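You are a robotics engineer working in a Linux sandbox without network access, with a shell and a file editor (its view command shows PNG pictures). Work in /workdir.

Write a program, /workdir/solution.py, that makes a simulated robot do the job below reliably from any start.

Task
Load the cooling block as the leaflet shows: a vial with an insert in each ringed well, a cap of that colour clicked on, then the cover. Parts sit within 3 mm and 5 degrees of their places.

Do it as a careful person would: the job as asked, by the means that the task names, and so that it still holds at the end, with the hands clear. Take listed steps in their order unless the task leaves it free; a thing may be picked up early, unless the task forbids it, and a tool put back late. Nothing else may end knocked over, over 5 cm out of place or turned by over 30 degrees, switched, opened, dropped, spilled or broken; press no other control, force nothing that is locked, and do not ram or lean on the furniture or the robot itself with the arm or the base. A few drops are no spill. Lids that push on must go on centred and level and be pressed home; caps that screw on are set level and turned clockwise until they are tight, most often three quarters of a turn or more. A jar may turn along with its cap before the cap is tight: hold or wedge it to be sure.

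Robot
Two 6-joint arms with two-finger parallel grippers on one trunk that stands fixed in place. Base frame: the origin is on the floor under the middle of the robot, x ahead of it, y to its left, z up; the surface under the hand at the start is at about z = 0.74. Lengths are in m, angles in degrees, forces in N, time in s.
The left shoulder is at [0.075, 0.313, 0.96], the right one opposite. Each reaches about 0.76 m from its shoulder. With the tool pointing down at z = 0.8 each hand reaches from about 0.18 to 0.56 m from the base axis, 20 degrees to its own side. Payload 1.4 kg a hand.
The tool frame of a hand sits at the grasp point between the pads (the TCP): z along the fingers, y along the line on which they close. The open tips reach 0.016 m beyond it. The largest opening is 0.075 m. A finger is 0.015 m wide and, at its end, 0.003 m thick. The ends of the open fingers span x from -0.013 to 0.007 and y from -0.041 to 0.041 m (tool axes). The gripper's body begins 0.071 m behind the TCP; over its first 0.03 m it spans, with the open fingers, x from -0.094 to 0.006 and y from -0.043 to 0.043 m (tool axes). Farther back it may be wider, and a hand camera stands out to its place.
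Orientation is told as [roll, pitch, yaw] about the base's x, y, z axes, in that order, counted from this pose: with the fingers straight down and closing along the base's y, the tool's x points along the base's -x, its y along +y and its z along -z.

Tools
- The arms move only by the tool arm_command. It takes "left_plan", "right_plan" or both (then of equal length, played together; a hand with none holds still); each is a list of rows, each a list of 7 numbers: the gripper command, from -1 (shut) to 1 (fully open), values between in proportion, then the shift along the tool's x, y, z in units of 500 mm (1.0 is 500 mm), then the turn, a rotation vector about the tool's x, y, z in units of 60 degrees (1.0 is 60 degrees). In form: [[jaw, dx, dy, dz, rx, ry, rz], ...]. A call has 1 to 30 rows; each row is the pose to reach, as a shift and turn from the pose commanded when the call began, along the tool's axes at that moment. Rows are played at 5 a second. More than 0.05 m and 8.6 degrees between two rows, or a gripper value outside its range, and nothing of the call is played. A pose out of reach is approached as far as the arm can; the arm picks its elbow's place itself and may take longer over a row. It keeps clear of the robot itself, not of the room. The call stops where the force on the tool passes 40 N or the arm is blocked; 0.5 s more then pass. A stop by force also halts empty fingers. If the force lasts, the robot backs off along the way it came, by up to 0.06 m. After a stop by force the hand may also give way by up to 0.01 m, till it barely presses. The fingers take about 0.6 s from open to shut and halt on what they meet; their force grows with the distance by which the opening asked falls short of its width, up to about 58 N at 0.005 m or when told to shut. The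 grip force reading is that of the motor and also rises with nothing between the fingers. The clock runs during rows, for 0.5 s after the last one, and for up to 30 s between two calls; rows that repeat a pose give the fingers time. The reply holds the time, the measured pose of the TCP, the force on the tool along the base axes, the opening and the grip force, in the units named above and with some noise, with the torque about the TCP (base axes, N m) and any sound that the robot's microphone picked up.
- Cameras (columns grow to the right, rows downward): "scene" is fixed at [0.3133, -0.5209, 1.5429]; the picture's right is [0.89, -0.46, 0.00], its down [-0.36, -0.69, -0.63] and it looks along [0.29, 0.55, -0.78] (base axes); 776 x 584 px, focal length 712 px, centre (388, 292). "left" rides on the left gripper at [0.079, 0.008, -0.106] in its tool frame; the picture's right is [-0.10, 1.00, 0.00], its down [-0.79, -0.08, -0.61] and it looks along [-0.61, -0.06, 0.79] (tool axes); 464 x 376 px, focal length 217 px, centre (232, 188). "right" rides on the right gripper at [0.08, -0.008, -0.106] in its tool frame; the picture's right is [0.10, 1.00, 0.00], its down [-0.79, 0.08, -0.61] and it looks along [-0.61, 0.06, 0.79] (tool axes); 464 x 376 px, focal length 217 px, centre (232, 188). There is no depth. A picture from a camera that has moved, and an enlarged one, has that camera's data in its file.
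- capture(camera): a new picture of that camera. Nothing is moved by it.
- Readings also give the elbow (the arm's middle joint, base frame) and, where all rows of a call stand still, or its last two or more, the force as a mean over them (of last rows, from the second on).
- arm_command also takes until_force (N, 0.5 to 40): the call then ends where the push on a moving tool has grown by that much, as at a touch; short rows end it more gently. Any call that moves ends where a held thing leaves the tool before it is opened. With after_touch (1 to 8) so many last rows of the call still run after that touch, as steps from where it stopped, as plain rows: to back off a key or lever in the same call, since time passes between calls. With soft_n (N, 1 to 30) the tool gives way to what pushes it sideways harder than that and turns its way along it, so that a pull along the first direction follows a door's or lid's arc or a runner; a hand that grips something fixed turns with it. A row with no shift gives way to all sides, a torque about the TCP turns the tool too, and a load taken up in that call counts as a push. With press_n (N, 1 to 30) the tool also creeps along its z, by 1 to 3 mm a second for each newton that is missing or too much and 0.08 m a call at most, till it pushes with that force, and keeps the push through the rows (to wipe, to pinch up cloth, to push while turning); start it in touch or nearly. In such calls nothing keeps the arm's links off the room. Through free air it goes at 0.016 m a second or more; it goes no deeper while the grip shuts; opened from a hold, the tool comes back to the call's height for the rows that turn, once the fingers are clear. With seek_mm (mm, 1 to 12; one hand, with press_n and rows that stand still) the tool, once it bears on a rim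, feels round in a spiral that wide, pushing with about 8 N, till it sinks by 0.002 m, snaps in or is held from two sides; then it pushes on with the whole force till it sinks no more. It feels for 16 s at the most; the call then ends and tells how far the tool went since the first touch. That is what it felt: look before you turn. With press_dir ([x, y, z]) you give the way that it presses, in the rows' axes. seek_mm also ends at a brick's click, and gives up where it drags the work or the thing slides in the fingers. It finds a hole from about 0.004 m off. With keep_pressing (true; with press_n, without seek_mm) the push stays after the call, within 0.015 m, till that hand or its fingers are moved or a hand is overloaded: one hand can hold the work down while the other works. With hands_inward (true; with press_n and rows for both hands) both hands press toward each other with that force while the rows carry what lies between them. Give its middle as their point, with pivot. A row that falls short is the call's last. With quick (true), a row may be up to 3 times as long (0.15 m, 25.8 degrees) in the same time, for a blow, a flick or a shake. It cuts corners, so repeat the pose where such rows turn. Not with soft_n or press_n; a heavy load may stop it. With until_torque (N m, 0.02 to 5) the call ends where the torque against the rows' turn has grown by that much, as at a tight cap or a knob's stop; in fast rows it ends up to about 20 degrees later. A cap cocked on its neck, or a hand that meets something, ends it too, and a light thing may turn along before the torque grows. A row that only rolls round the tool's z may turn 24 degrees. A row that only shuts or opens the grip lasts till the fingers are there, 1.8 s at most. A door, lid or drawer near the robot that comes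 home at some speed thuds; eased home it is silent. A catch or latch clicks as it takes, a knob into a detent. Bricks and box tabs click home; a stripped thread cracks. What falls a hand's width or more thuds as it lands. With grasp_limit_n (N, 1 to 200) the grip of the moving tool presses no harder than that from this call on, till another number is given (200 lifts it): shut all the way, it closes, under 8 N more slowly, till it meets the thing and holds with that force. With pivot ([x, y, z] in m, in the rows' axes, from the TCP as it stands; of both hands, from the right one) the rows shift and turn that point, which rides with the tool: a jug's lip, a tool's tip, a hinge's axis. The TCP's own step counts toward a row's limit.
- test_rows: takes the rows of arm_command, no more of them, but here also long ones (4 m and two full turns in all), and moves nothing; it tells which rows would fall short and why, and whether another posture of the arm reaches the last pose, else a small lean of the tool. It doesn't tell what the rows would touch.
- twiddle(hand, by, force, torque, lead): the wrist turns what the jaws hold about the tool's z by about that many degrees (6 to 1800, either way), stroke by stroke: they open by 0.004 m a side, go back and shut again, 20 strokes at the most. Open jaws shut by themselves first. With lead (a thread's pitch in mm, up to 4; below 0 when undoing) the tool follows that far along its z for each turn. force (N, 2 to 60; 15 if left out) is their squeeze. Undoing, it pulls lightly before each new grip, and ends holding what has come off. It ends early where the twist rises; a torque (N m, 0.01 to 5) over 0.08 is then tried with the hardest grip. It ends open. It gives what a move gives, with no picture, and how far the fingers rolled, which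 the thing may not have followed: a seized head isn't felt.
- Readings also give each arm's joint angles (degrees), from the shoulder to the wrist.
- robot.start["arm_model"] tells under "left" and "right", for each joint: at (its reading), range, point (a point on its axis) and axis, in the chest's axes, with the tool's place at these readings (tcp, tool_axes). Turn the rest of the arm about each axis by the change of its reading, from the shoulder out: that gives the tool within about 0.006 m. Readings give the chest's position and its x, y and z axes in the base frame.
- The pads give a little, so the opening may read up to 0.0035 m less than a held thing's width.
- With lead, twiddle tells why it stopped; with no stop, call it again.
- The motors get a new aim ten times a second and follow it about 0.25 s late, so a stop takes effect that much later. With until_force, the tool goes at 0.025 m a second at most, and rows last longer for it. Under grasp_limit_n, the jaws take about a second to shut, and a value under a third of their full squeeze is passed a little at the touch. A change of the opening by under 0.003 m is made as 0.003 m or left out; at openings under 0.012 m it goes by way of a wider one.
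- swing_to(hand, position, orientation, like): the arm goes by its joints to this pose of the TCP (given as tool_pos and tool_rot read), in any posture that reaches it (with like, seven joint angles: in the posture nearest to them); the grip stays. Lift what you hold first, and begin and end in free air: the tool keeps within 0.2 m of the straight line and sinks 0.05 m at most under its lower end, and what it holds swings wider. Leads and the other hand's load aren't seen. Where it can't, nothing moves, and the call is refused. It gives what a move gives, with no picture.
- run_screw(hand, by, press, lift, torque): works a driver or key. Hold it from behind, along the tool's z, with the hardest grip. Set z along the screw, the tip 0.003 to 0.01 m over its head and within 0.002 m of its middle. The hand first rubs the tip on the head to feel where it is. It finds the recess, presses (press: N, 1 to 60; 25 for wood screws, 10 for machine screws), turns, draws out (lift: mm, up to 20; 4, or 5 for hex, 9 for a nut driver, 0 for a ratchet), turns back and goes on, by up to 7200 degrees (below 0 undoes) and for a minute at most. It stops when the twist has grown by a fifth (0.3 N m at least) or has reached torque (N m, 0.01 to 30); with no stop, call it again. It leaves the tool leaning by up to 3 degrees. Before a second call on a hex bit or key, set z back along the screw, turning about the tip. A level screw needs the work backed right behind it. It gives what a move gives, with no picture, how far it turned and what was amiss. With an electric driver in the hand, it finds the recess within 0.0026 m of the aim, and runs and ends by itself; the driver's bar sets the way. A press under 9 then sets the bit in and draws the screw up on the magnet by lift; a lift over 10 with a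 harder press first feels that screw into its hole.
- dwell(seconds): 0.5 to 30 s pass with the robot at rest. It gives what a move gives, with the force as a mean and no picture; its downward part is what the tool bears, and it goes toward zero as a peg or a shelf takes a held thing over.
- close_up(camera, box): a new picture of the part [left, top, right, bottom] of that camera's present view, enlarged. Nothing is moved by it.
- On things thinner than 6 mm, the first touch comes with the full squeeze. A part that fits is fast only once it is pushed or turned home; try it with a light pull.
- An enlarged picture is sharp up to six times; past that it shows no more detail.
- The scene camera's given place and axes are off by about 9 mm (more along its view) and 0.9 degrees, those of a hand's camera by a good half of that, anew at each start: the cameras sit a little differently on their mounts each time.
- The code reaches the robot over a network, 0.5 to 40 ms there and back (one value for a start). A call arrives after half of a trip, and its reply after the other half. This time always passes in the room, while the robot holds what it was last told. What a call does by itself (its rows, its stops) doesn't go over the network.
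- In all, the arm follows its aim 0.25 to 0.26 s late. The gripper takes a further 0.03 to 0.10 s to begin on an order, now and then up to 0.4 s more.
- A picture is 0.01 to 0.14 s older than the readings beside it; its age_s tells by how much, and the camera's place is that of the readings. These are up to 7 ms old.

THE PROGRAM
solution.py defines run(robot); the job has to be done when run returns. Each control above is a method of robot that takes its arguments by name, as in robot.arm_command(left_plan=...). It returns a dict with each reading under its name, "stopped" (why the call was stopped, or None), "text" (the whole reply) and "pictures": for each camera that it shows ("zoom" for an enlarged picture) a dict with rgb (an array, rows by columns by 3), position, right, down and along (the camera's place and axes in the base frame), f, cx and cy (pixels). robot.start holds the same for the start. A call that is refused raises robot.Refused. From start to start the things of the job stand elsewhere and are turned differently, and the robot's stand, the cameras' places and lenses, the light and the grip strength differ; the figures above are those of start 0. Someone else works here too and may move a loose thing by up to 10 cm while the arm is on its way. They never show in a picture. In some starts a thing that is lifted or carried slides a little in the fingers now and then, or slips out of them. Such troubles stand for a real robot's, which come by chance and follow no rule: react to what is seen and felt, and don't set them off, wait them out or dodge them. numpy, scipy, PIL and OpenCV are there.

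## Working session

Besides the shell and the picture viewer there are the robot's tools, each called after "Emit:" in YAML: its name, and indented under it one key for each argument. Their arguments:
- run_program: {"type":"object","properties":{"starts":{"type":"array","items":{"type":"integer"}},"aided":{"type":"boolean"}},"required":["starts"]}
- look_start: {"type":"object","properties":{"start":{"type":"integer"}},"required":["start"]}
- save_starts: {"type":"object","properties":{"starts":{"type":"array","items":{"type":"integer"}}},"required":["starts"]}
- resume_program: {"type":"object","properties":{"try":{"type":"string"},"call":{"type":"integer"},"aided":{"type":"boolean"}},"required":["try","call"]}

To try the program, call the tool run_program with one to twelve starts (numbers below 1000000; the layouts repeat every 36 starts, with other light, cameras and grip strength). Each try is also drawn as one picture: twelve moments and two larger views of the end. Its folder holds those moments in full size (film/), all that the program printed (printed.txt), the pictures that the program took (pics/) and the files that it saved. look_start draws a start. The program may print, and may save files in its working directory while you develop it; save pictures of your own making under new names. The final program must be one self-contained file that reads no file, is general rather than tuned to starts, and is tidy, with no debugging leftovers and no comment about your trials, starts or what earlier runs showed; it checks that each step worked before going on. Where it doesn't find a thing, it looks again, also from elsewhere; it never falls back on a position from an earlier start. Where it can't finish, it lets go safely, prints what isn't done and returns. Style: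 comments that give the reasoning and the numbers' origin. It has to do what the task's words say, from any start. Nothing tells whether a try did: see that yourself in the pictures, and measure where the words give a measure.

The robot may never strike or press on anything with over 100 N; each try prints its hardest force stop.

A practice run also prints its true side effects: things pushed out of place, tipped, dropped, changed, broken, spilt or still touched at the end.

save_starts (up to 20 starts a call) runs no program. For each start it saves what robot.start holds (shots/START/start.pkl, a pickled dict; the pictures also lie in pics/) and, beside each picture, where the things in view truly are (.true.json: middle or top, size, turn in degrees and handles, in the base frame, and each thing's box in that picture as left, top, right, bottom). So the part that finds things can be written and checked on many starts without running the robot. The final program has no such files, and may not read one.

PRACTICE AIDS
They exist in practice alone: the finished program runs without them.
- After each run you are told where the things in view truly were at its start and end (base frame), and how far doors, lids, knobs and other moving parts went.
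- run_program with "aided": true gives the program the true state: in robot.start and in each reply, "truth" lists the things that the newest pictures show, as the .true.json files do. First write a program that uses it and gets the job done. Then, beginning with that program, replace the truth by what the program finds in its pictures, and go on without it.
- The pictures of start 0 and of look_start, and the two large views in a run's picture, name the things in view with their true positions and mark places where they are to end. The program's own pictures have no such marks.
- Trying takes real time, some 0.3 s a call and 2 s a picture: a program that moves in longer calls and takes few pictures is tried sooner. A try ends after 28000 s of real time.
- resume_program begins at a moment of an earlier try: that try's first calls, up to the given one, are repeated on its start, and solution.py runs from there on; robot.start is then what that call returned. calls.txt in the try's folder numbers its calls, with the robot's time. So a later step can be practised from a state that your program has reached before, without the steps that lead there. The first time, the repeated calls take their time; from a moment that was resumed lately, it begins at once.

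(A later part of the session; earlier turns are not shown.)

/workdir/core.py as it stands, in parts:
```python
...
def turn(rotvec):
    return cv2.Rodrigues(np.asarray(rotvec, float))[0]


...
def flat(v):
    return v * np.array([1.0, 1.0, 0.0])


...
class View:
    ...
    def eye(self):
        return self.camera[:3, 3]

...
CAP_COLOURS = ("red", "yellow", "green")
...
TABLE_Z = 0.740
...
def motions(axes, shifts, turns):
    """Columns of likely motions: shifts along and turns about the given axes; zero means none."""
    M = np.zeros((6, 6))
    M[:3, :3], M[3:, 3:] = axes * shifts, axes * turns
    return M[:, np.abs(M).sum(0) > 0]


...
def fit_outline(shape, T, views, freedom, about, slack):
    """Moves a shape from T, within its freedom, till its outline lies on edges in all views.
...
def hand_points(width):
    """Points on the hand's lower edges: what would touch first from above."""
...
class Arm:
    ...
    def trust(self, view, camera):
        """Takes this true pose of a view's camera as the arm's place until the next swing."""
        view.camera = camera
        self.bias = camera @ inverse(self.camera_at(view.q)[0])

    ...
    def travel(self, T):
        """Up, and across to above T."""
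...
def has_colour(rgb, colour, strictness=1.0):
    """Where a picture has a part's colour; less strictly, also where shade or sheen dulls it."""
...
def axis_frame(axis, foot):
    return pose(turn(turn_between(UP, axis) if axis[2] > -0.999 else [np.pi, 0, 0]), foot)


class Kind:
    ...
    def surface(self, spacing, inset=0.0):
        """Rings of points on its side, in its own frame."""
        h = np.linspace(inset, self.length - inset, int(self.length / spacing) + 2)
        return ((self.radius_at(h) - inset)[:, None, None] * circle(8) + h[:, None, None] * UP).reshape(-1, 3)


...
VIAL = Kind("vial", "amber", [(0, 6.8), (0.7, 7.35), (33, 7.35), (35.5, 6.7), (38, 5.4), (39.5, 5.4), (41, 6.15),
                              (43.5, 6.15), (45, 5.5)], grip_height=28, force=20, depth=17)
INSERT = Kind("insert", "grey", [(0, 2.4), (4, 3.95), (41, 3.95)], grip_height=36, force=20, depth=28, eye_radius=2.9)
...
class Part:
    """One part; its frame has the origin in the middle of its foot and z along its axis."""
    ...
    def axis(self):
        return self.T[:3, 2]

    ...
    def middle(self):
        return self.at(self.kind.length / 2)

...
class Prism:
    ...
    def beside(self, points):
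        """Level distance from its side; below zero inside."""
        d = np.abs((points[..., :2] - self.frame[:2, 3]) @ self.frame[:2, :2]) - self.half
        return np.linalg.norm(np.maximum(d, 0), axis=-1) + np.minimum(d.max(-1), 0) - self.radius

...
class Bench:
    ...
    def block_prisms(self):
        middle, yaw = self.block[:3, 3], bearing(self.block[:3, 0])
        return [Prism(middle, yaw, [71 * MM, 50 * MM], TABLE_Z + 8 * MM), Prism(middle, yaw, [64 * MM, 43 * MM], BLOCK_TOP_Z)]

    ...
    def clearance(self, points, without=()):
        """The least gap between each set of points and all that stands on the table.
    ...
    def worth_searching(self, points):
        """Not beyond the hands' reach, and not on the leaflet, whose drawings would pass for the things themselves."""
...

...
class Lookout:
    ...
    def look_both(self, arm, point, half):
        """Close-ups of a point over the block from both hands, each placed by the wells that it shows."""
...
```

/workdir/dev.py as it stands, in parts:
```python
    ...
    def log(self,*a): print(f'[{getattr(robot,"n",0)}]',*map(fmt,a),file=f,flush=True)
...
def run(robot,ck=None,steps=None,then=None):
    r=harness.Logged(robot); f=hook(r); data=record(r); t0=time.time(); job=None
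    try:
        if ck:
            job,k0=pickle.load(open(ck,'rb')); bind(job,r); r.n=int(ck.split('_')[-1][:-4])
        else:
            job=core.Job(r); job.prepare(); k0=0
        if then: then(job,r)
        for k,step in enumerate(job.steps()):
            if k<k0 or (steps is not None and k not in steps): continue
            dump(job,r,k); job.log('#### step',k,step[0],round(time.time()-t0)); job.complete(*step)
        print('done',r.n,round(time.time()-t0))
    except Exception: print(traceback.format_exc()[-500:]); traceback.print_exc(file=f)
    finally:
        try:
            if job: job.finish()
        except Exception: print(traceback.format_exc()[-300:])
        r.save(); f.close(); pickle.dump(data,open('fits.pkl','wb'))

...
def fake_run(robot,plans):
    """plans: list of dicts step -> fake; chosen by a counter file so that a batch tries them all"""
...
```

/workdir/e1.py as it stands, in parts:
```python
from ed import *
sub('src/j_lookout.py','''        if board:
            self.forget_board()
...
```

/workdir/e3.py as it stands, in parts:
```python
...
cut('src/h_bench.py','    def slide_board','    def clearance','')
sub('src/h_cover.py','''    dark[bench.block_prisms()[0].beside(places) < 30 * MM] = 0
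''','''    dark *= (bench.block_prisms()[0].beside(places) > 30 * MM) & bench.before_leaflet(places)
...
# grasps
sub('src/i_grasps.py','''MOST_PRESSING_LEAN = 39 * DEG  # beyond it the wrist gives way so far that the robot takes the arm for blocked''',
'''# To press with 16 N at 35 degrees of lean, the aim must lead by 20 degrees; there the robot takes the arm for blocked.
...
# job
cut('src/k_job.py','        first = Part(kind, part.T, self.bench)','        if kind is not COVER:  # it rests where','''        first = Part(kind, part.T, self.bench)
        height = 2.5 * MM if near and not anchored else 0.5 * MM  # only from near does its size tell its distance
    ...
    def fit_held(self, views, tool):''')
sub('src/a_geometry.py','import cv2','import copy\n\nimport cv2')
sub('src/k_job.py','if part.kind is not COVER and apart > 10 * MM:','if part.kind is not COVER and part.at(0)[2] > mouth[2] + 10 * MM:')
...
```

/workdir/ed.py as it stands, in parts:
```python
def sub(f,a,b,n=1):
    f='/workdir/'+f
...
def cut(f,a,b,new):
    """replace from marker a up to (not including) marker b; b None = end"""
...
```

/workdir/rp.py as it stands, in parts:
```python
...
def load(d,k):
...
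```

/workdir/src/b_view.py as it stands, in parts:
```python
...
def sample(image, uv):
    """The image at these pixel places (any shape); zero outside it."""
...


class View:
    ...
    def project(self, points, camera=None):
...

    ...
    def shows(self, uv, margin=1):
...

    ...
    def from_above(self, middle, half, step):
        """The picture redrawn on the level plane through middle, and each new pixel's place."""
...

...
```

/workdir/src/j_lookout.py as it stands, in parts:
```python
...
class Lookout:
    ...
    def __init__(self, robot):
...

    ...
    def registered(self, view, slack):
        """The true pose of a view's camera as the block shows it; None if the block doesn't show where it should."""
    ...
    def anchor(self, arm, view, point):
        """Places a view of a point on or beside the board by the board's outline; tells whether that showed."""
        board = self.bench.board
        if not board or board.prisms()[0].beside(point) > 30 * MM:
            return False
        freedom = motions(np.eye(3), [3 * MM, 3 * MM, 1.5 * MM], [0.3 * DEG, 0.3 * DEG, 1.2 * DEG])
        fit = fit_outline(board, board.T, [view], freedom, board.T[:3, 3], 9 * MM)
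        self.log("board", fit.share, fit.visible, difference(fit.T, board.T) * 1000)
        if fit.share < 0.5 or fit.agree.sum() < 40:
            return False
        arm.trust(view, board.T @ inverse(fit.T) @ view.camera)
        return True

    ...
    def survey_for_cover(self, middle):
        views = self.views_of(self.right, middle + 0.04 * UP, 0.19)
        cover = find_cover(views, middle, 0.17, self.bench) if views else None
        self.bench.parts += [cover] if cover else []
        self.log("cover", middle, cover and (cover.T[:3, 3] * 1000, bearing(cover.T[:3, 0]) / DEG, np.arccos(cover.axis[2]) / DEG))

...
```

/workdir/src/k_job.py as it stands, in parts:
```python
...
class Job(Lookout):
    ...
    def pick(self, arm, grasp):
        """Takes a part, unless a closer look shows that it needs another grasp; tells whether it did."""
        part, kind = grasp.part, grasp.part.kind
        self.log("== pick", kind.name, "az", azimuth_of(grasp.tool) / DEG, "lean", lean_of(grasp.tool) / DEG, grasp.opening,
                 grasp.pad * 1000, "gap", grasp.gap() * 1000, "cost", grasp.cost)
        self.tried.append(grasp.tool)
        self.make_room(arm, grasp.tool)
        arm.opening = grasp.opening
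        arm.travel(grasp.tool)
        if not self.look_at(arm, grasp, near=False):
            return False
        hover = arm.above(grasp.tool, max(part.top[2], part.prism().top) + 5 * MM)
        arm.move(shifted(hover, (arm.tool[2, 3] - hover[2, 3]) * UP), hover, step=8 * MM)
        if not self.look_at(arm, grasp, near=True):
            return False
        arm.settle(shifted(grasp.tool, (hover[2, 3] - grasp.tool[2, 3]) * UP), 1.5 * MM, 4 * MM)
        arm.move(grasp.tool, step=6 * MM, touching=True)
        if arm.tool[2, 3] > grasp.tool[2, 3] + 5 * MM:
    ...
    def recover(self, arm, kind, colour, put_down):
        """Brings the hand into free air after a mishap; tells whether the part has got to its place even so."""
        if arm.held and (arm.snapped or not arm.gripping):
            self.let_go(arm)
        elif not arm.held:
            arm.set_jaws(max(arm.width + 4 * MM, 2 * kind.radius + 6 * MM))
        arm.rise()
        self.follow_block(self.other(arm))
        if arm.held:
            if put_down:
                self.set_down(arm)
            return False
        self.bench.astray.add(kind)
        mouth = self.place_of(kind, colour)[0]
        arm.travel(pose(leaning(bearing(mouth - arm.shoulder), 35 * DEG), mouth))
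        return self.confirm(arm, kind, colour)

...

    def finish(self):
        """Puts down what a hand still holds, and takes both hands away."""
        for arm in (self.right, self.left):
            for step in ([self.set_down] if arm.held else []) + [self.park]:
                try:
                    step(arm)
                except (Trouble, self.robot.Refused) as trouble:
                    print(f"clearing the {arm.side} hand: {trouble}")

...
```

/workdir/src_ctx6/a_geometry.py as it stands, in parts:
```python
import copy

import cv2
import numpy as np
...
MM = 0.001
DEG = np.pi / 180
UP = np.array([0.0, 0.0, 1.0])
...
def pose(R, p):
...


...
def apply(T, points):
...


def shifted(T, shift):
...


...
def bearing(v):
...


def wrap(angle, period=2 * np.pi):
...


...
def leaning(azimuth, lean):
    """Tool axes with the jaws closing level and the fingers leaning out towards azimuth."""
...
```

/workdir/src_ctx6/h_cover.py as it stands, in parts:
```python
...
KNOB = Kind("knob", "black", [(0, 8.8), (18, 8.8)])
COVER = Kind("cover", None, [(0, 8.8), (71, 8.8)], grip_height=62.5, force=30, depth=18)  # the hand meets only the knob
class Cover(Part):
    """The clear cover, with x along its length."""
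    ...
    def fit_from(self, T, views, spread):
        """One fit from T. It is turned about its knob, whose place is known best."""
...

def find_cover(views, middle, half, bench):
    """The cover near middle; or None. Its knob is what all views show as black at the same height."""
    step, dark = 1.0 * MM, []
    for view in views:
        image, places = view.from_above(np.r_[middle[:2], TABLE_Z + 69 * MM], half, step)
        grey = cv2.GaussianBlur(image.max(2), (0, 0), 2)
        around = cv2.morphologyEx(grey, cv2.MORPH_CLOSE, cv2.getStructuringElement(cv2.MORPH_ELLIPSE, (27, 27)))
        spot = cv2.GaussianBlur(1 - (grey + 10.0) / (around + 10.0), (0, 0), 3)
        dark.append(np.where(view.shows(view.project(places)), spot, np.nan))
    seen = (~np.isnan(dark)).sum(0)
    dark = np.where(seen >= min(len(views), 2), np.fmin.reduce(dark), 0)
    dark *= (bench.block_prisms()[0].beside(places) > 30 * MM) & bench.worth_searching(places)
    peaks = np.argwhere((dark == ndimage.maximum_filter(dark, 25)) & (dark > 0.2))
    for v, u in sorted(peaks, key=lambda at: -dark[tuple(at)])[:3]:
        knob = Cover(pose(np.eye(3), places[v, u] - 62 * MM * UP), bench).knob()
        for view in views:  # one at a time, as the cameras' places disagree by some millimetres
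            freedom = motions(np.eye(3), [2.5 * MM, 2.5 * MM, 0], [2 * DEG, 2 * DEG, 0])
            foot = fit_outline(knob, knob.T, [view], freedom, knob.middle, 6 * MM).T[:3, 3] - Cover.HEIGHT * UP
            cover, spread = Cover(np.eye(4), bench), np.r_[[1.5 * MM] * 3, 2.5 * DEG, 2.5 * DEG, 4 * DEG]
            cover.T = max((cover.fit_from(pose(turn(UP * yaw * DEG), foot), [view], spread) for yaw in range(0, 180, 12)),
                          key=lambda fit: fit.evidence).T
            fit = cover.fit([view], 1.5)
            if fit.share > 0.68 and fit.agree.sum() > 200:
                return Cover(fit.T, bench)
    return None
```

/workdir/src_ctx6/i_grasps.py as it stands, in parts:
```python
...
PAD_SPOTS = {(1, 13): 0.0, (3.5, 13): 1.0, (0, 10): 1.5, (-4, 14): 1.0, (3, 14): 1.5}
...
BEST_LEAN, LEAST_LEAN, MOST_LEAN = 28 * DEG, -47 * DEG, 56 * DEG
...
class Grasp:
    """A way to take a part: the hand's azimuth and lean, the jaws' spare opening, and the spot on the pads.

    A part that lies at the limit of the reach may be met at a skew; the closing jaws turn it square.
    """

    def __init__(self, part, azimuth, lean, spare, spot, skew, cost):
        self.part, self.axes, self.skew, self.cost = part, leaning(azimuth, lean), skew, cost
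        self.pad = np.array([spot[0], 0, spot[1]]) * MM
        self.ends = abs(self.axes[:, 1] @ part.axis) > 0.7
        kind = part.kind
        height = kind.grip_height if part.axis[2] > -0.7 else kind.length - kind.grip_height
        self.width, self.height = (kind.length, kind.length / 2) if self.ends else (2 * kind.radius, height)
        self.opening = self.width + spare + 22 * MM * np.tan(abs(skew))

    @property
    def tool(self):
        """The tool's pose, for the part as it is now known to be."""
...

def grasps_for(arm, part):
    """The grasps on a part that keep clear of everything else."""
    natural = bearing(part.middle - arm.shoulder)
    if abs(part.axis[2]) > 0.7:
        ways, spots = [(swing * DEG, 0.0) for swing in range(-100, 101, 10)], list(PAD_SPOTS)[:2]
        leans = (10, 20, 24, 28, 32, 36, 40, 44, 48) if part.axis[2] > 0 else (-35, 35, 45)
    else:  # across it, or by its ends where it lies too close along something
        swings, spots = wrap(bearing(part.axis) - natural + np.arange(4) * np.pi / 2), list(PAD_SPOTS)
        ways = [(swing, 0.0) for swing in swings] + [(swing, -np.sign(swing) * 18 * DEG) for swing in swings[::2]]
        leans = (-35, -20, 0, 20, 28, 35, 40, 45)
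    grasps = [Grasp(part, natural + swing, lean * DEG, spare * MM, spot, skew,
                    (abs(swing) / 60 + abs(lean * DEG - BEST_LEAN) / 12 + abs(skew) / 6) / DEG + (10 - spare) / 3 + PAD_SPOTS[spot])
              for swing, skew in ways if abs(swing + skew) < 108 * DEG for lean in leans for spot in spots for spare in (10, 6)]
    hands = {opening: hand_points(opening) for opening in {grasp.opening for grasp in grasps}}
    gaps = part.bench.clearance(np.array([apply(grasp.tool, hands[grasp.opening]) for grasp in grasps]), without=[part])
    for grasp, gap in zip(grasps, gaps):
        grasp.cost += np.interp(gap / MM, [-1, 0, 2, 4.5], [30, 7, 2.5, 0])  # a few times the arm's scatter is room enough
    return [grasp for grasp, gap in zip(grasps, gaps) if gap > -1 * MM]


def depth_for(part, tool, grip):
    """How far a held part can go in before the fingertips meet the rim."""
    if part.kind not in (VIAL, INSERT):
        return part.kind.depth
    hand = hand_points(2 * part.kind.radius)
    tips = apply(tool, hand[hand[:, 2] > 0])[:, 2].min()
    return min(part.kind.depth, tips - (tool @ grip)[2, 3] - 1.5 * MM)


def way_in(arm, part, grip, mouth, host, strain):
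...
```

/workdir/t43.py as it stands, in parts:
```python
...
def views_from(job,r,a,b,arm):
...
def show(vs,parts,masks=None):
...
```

View /workdir/v/m.png

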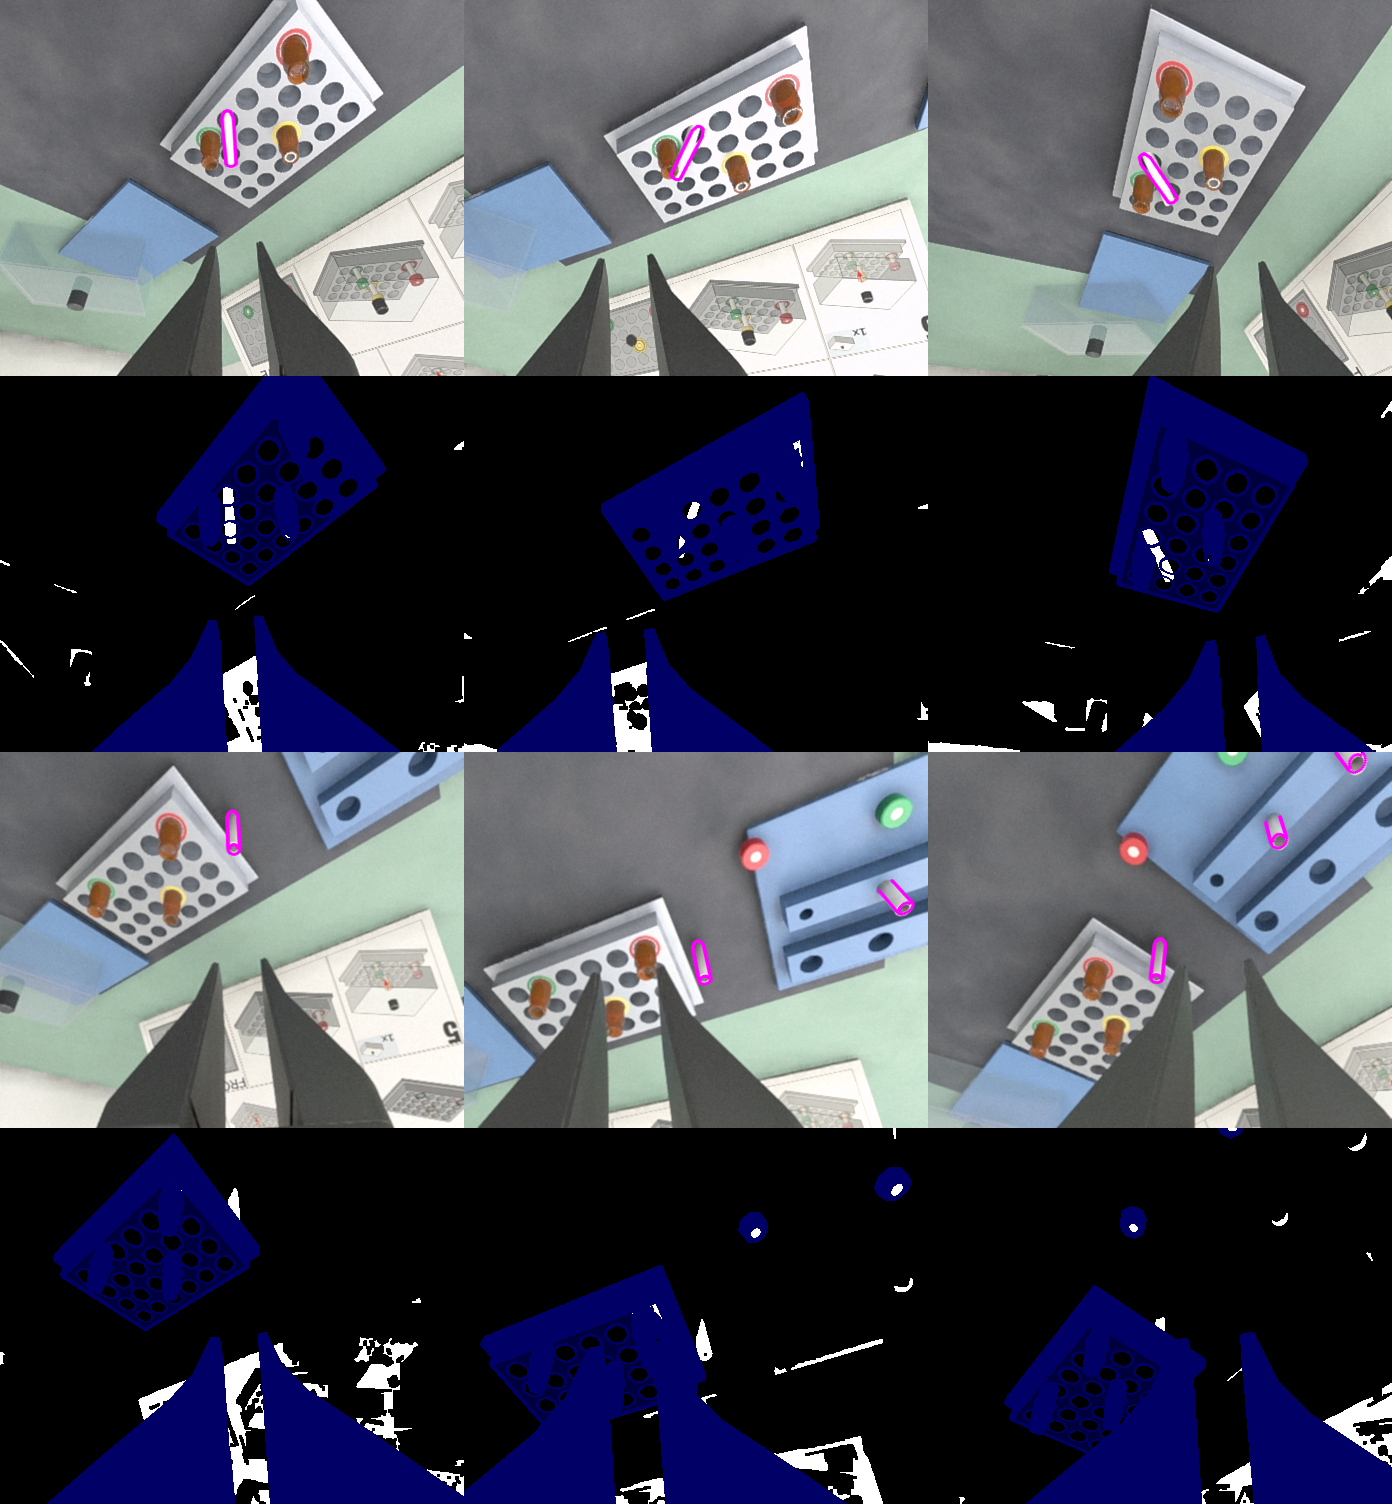

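```bash
cd /workdir && python - <<'E'
from ed import *
f='src/i_grasps.py'
sub(f,'''    """A way to take a part: the hand's azimuth and lean, the jaws' spare opening, and the spot on the pads.
''','''    """A way to take a part: the hand's azimuth and lean, the jaws' spare opening, the spot on the pads, the height on the part.
''')
sub(f,'''    def __init__(self, part, azimuth, lean, spare, spot, skew, cost):
        self.part, self.axes, self.skew, self.cost = part, leaning(azimuth, lean), skew, cost
''','''    def __init__(self, part, azimuth, lean, spare, spot, height, skew):
        self.part, self.axes, self.skew = part, leaning(azimuth, lean), skew
''')
sub(f,'''        height = kind.grip_height if part.axis[2] > -0.7 else kind.length - kind.grip_height
''','')
sub(f,'''        self.opening = self.width + spare + 22 * MM * np.tan(abs(skew))
''','''        self.opening = self.width + spare + 22 * MM * np.tan(abs(skew))
        swing, roll = wrap(azimuth - skew - bearing(part.middle - shoulder)), self.tool[2, 1]
''') if 0 else None
cut(f,'def grasps_for(arm, part):','def depth_for','''def grasps_for(arm, part):
    """The grasps on a part that keep clear of everything else, each with a cost for how far it is from the usual one."""
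    kind, natural = part.kind, bearing(part.middle - arm.shoulder)
    heights = {kind.grip_height if part.axis[2] > -0.2 else kind.length - kind.grip_height: 0}
    if abs(part.axis[2]) > 0.7:
        ways, spots = [(swing * DEG, 0.0) for swing in range(-100, 101, 10)], list(PAD_SPOTS)[:2]
        leans = (10, 20, 24, 28, 32, 36, 40, 44, 48) if part.axis[2] > 0 else (-35, 35, 45)
        leans = (-35, -20, 0, 10, 20, 28, 36, 44) if part.slanted else leans
    else:  # across it, or by its ends where it lies too close along something
        swings, spots = wrap(bearing(part.axis) - natural + np.arange(4) * np.pi / 2), list(PAD_SPOTS)
        ways = [(swing, 0.0) for swing in swings] + [(swing, -np.sign(swing) * 18 * DEG) for swing in swings[::2]]
        leans = (-35, -20, 0, 20, 28, 35, 40, 45)
        if kind in (VIAL, INSERT):  # its usual grip may lie against something
            heights = {0.15 * kind.length: 5, 0.5 * kind.length: 3, 0.85 * kind.length: 3, **heights}
    grasps = []
    for (swing, skew), lean, spare, spot, height in itertools.product(ways, leans, (10, 6), spots, heights):
        if abs(swing + skew) < 108 * DEG:
            grasp = Grasp(part, natural + swing, lean * DEG, spare * MM, spot, height, skew)
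            grasp.cost = ((abs(swing) / 60 + abs(lean * DEG - BEST_LEAN) / 12 + abs(skew) / 6) / DEG + (10 - spare) / 3
                          + PAD_SPOTS[spot] + heights[height] + 8 * abs(grasp.tool[2, 1]))
            grasps.append(grasp)
    hands = {opening: hand_points(opening) for opening in {grasp.opening for grasp in grasps}}
    gaps = part.bench.clearance(np.array([apply(grasp.tool, hands[grasp.opening]) for grasp in grasps]), without=[part])
    for grasp, gap in zip(grasps, gaps):
        grasp.cost += np.interp(gap / MM, [-1, 0, 2, 4.5], [30, 7, 2.5, 0])  # a few times the arm's scatter is room enough
    return [grasp for grasp, gap in zip(grasps, gaps) if gap > -1 * MM]


''')
sub(f,"self.part, self.axes, self.skew = part, leaning(azimuth, lean), skew","self.part, self.axes, self.skew, self.cost = part, leaning(azimuth, lean), skew, 0.0")
sub('src/a_geometry.py','import copy\n','import copy\nimport itertools\n')
f='src/j_lookout.py'
sub(f,'''        """Places a view of a point on or beside the board by the board's outline; tells whether that showed."""
        board = self.bench.board
''','''        """Places a view of a point on or beside the block or the board by that; tells whether it showed."""
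        board = self.bench.board
        if self.bench.block_prisms()[0].beside(point) < 15 * MM:
            camera = self.registered(view, 5 * MM)
            if camera is not None:
                arm.trust(view, camera)
            return camera is not None
''')
f='src/k_job.py'
sub(f,"        arm.travel(grasp.tool)\n","        arm.travel(shifted(grasp.tool, 25 * MM * UP))\n")
sub(f,'''        arm.travel(pose(leaning(bearing(mouth - arm.shoulder), 35 * DEG), mouth))
''','''        arm.travel(pose(leaning(bearing(mouth - arm.shoulder), 35 * DEG), mouth + 1.7 * kind.length * UP))  # it may lie askew there
''')
E
./build.sh; python t39.py 3 runs/029_start197:396:420; cat t27.py; grep -n "cover" runs/029_start197/log.txt | sed -n 1,14p | cut -c1-140
```

```text
9
"""replay prepare and show the cover search"""
import sys,numpy as np,core,harness,cv2,viz,pickle
from core import *
np.set_printoptions(precision=3,suppress=True,linewidth=200)
ims=[]
for d in sys.argv[1:]:
    r=harness.Replay(d); job=Job(r)
    class Done(Exception): pass
    def fc(views,middle,half,bench):
        pickle.dump((views,middle,half,bench),open(f'v/cov_{d.split("start")[1]}.pkl','wb'))
        c=find_cover(views,middle,half,bench); print(d,c and c.T[:3,3])
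        ims.append(np.hstack([viz.draw(v,[(c.outline(c.T,v)[0],(0,255,255))] if c else [],1) for v in views])); raise Done
    core.find_cover=fc
    try: job.prepare()
    except Done: pass
w=max(i.shape[1] for i in ims)
cv2.imwrite('v/m.png',np.vstack([np.pad(i,((0,0),(0,w-i.shape[1]),(0,0))) for i in ims])[...,::-1])
4:[53] cover [ 0.47 -0.16  0.74] (array([ 468.78, -209.66,  745.73]), 104.34575369388492, 4.9)
247:[375] #### step 9 the cover 330
249:[375] == pick cover az 42.1 lean 28.0 0.0276 [ 1.  0. 13.] gap 93.9 cost 0.5
250:[378] look cover False 0.755 [555] [ 1.3   0.23 -0.07  1.68  4.26 -5.63]
251:[380] look cover False 0.76 [551] [-0.17  0.47 -0.27 -1.48 -0.38  0.56]
255:[396] TROUBLE the cover FAKE: the held thing left the tool
257:[417] cover [0.47 0.03 0.74] None
258:[426] cover [ 0.47 -0.16  0.74] None
259:[435] cover [ 0.4  -0.09  0.74] None
260:[444] cover [ 0.4  -0.24  0.74] None
261:[453] cover [0.5  0.02 0.74] None
262:[462] cover [ 0.51 -0.26  0.74] None
263:[471] cover [ 0.27 -0.1   0.74] None
264:[486] cover [0.29 0.12 0.74] None
```

View /workdir/v/m.png

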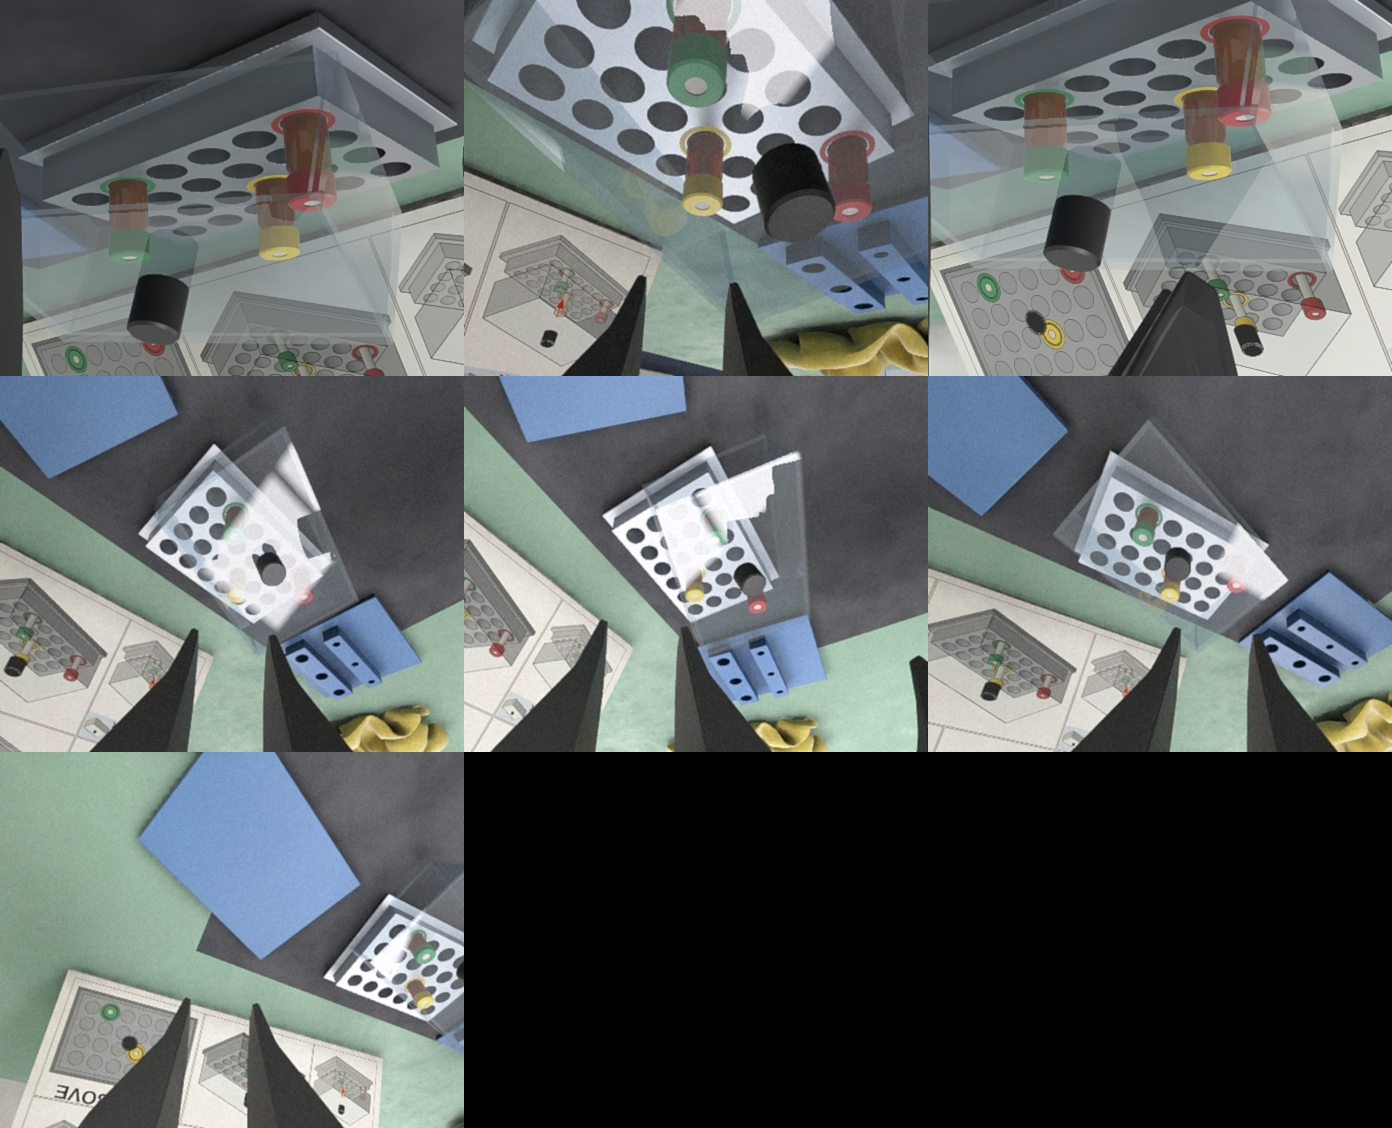

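```bash
cd /workdir && python - <<'E'
from ed import *
f='src/h_cover.py'
cut(f,'def find_cover(',None,'''def dark_spots(views, middle, half, bench):
    """Places at the height of middle that all views show as dark spots of a knob's size, the darkest first."""
    dark = []
    for view in views:
        image, places = view.from_above(middle, half, 1.0 * MM)
        grey = cv2.GaussianBlur(image.max(2), (0, 0), 2)
        around = cv2.morphologyEx(grey, cv2.MORPH_CLOSE, cv2.getStructuringElement(cv2.MORPH_ELLIPSE, (27, 27)))
        spot = cv2.GaussianBlur(1 - (grey + 10.0) / (around + 10.0), (0, 0), 3)
        dark.append(np.where(view.shows(view.project(places)), spot, np.nan))
    seen = (~np.isnan(dark)).sum(0)
    dark = np.where(seen >= min(len(views), 2), np.fmin.reduce(dark), 0) * bench.worth_searching(places)
    if COVER not in bench.astray:  # the wells are dark spots too
        dark *= bench.block_prisms()[0].beside(places) > 30 * MM
    peaks = (dark == ndimage.maximum_filter(dark, 25)) & (dark > 0.2)
    return places[peaks][np.argsort(-dark[peaks])][:3]


def find_knobs(views, middle, half, bench):
    """Likely knobs near middle. That of a cover that has fallen on something may stand at any height and tilt."""
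    def knobs(height):
        spots = dark_spots(views, flat(middle) + (TABLE_Z + height * MM) * UP, half, bench)
        return [Part(KNOB, pose(np.eye(3), spot - KNOB.length / 2 * UP), bench) for spot in spots]

    if COVER not in bench.astray:
        return knobs(69)
    fits = []
    for knob in sum(map(knobs, (62, 70, 78, 86, 94, 102)), []):
        for loose in (1, 0.4):
            freedom = loose * motions(np.eye(3), [2.5 * MM, 2.5 * MM, 4 * MM], [12 * DEG, 12 * DEG, 0])
            fit = fit_outline(knob, knob.T, views, freedom, knob.middle, 6 * MM * loose)
            knob.T = fit.T
        fits.append((fit.evidence, knob))
    return [knob for _, knob in sorted(fits, key=lambda fit: -fit[0])[:3]]


def find_cover(views, middle, half, bench):
    """The cover near middle; or None. It is turned round each likely knob till its edges fit."""
    cover, spread = Cover(np.eye(4), bench), np.r_[[1.5 * MM] * 3, 2.5 * DEG, 2.5 * DEG, 4 * DEG]
    for knob in find_knobs(views, middle, half, bench):
        for view in views:  # one at a time, as the cameras' places disagree by some millimetres
            freedom = motions(np.eye(3), [2.5 * MM, 2.5 * MM, 0], [2 * DEG, 2 * DEG, 0])
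            place = fit_outline(knob, knob.T, [view], freedom, knob.middle, 6 * MM).T[:3, 3]
            starts = [axis_frame(knob.axis, place) @ pose(turn(UP * yaw * DEG), -Cover.HEIGHT * UP) for yaw in range(0, 180, 12)]
            cover.T = max((cover.fit_from(T, [view], spread) for T in starts), key=lambda fit: fit.evidence).T
            fit = cover.fit([view], 1.5)
            if fit.share > 0.68 and fit.agree.sum() > 200:
                return Cover(fit.T, bench)
    return None
''')
f='src/j_lookout.py'
sub(f,'''        cover = find_cover(views''','''        for view in views if COVER in self.bench.astray else ():
            camera = self.registered(view, 5 * MM)
            view.camera = view.camera if camera is None else camera
        cover = find_cover(views''')
E
./build.sh; cat > t44.py <<'E'
"""re-run a cover survey offline: RUN CK first last x y"""
from t43 import *
d,ck,a,b,x,y=sys.argv[1:7]; job,r=rp.load(d,int(ck))
vs=views_from(job,r,int(a),int(b),job.right)[-3:]; job.views_of=lambda *a:vs; job.bench.astray.add(COVER)
for p in job.loose(COVER): job.bench.parts.remove(p)
fk,cf=core.find_knobs,Cover.fit; K=[]; C=[]
def fk2(*a):
    o=fk(*a); K.extend(o); print([(k.middle,k.axis) for k in o]); return o
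def cf2(s,*a):
    o=cf(s,*a); print(o.T[:3,3],o.T[:3,2],o.share,o.visible); C.append((o.share,Cover(o.T,s.bench))); return o
core.find_knobs,Cover.fit=fk2,cf2
t=time.time(); job.survey_for_cover(np.array([float(x),float(y),TABLE_Z])); print(time.time()-t,job.loose(COVER))
cv2.imwrite('v/m.png',show(vs,[max(C,key=lambda c:c[0])[1]])[...,::-1])
E
python t44.py runs/029_start197 9 396 417 .47 .03
```

```text
[(array([0.429, 0.03 , 0.82 ]), array([-0.28 , -0.079,  0.957])), (array([0.429, 0.03 , 0.82 ]), array([-0.28 , -0.079,  0.957])), (array([0.429, 0.03 , 0.82 ]), array([-0.28 , -0.079,  0.957]))]
[0.448 0.034 0.76 ] [-0.293 -0.055  0.955] 0.6815834767641996 [581]
2.968963861465454 [<core.Cover object at 0x7f62af857230>]
```

View /workdir/v/m.png

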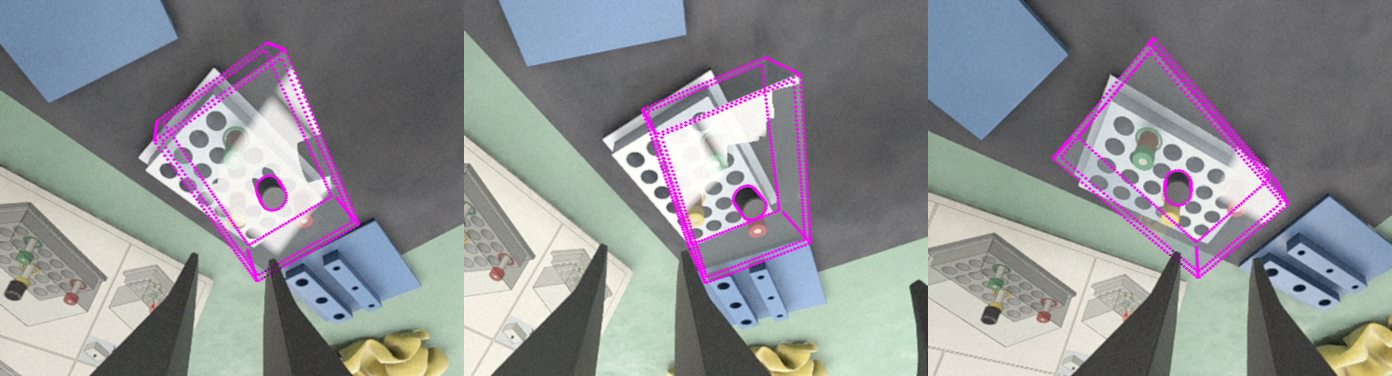

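```bash
cd /workdir && python - <<'E'
from ed import *
f='src/h_cover.py'
sub(f,'''            if fit.share > 0.68 and fit.agree.sum() > 200:''','''            if fit.share > (0.58 if COVER in bench.astray else 0.68) and fit.agree.sum() > 200:''')
f='src/k_job.py'
sub(f,'''    def finish(self):
''','''    def inspect(self):
        """Looks from both hands whether all caps still show in their places; gives the colours of those that don't."""
        views = self.look_both(self.right, self.bench.block[:3, 3] + 15 * MM * UP, 0.08)
        missing = []
        for colour in CAP_COLOURS:
            cap = self.loaded[colour][-1]
            points = apply(cap.T, cap.kind.surface(2 * MM, 2 * MM))
            share = max(has_colour(sample(view.rgb, view.project(points)), colour, 0.45).mean() for view in views)
            self.log("inspect", colour, share)
            missing += [colour] if share < 0.4 else []
        return missing

    def finish(self):
''')
sub('dev.py','''        print('done',r.n''','''        if steps is None: print('missing',job.inspect())
        print('done',r.n''')
E
./build.sh; cat > solution_fake.py <<'E'
import sys; sys.path.insert(0,'/workdir')
import dev,numpy as np
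def plans(seed):
    g=np.random.default_rng(seed); out=[]
    for k in range(12):
        steps=[g.integers(0,3),g.integers(3,6),g.integers(6,9),9]
        out.append({int(s):('drop',round(float(g.uniform(0,1)**.7),2)) for s in steps})
    return out
def run(robot): dev.fake_run(robot,plans(1))
E
cp solution_fake.py solution.py; rm -f v/fake_*; python -c "import solution; print(*solution.plans(1),sep='\n')"
```

```text
{1: ('drop', 0.26), 4: ('drop', 0.96), 8: ('drop', 0.44), 9: ('drop', 0.55)}
{2: ('drop', 0.54), 3: ('drop', 0.66), 8: ('drop', 0.08), 9: ('drop', 0.82)}
{2: ('drop', 0.85), 4: ('drop', 0.43), 8: ('drop', 0.57), 9: ('drop', 0.24)}
{0: ('drop', 0.33), 4: ('drop', 0.39), 7: ('drop', 0.82), 9: ('drop', 0.41)}
{1: ('drop', 0.97), 4: ('drop', 0.8), 6: ('drop', 0.65), 9: ('drop', 0.41)}
{2: ('drop', 0.98), 5: ('drop', 0.63), 6: ('drop', 0.22), 9: ('drop', 0.72)}
{1: ('drop', 0.94), 5: ('drop', 0.1), 7: ('drop', 0.64), 9: ('drop', 0.58)}
{1: ('drop', 0.73), 4: ('drop', 0.89), 6: ('drop', 0.69), 9: ('drop', 0.39)}
{1: ('drop', 0.62), 5: ('drop', 0.82), 7: ('drop', 0.26), 9: ('drop', 0.87)}
{1: ('drop', 0.85), 3: ('drop', 0.31), 8: ('drop', 0.86), 9: ('drop', 0.31)}
{1: ('drop', 0.9), 3: ('drop', 0.91), 6: ('drop', 0.59), 9: ('drop', 0.4)}
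{2: ('drop', 0.74), 5: ('drop', 0.79), 6: ('drop', 0.88), 9: ('drop', 0.41)}
```

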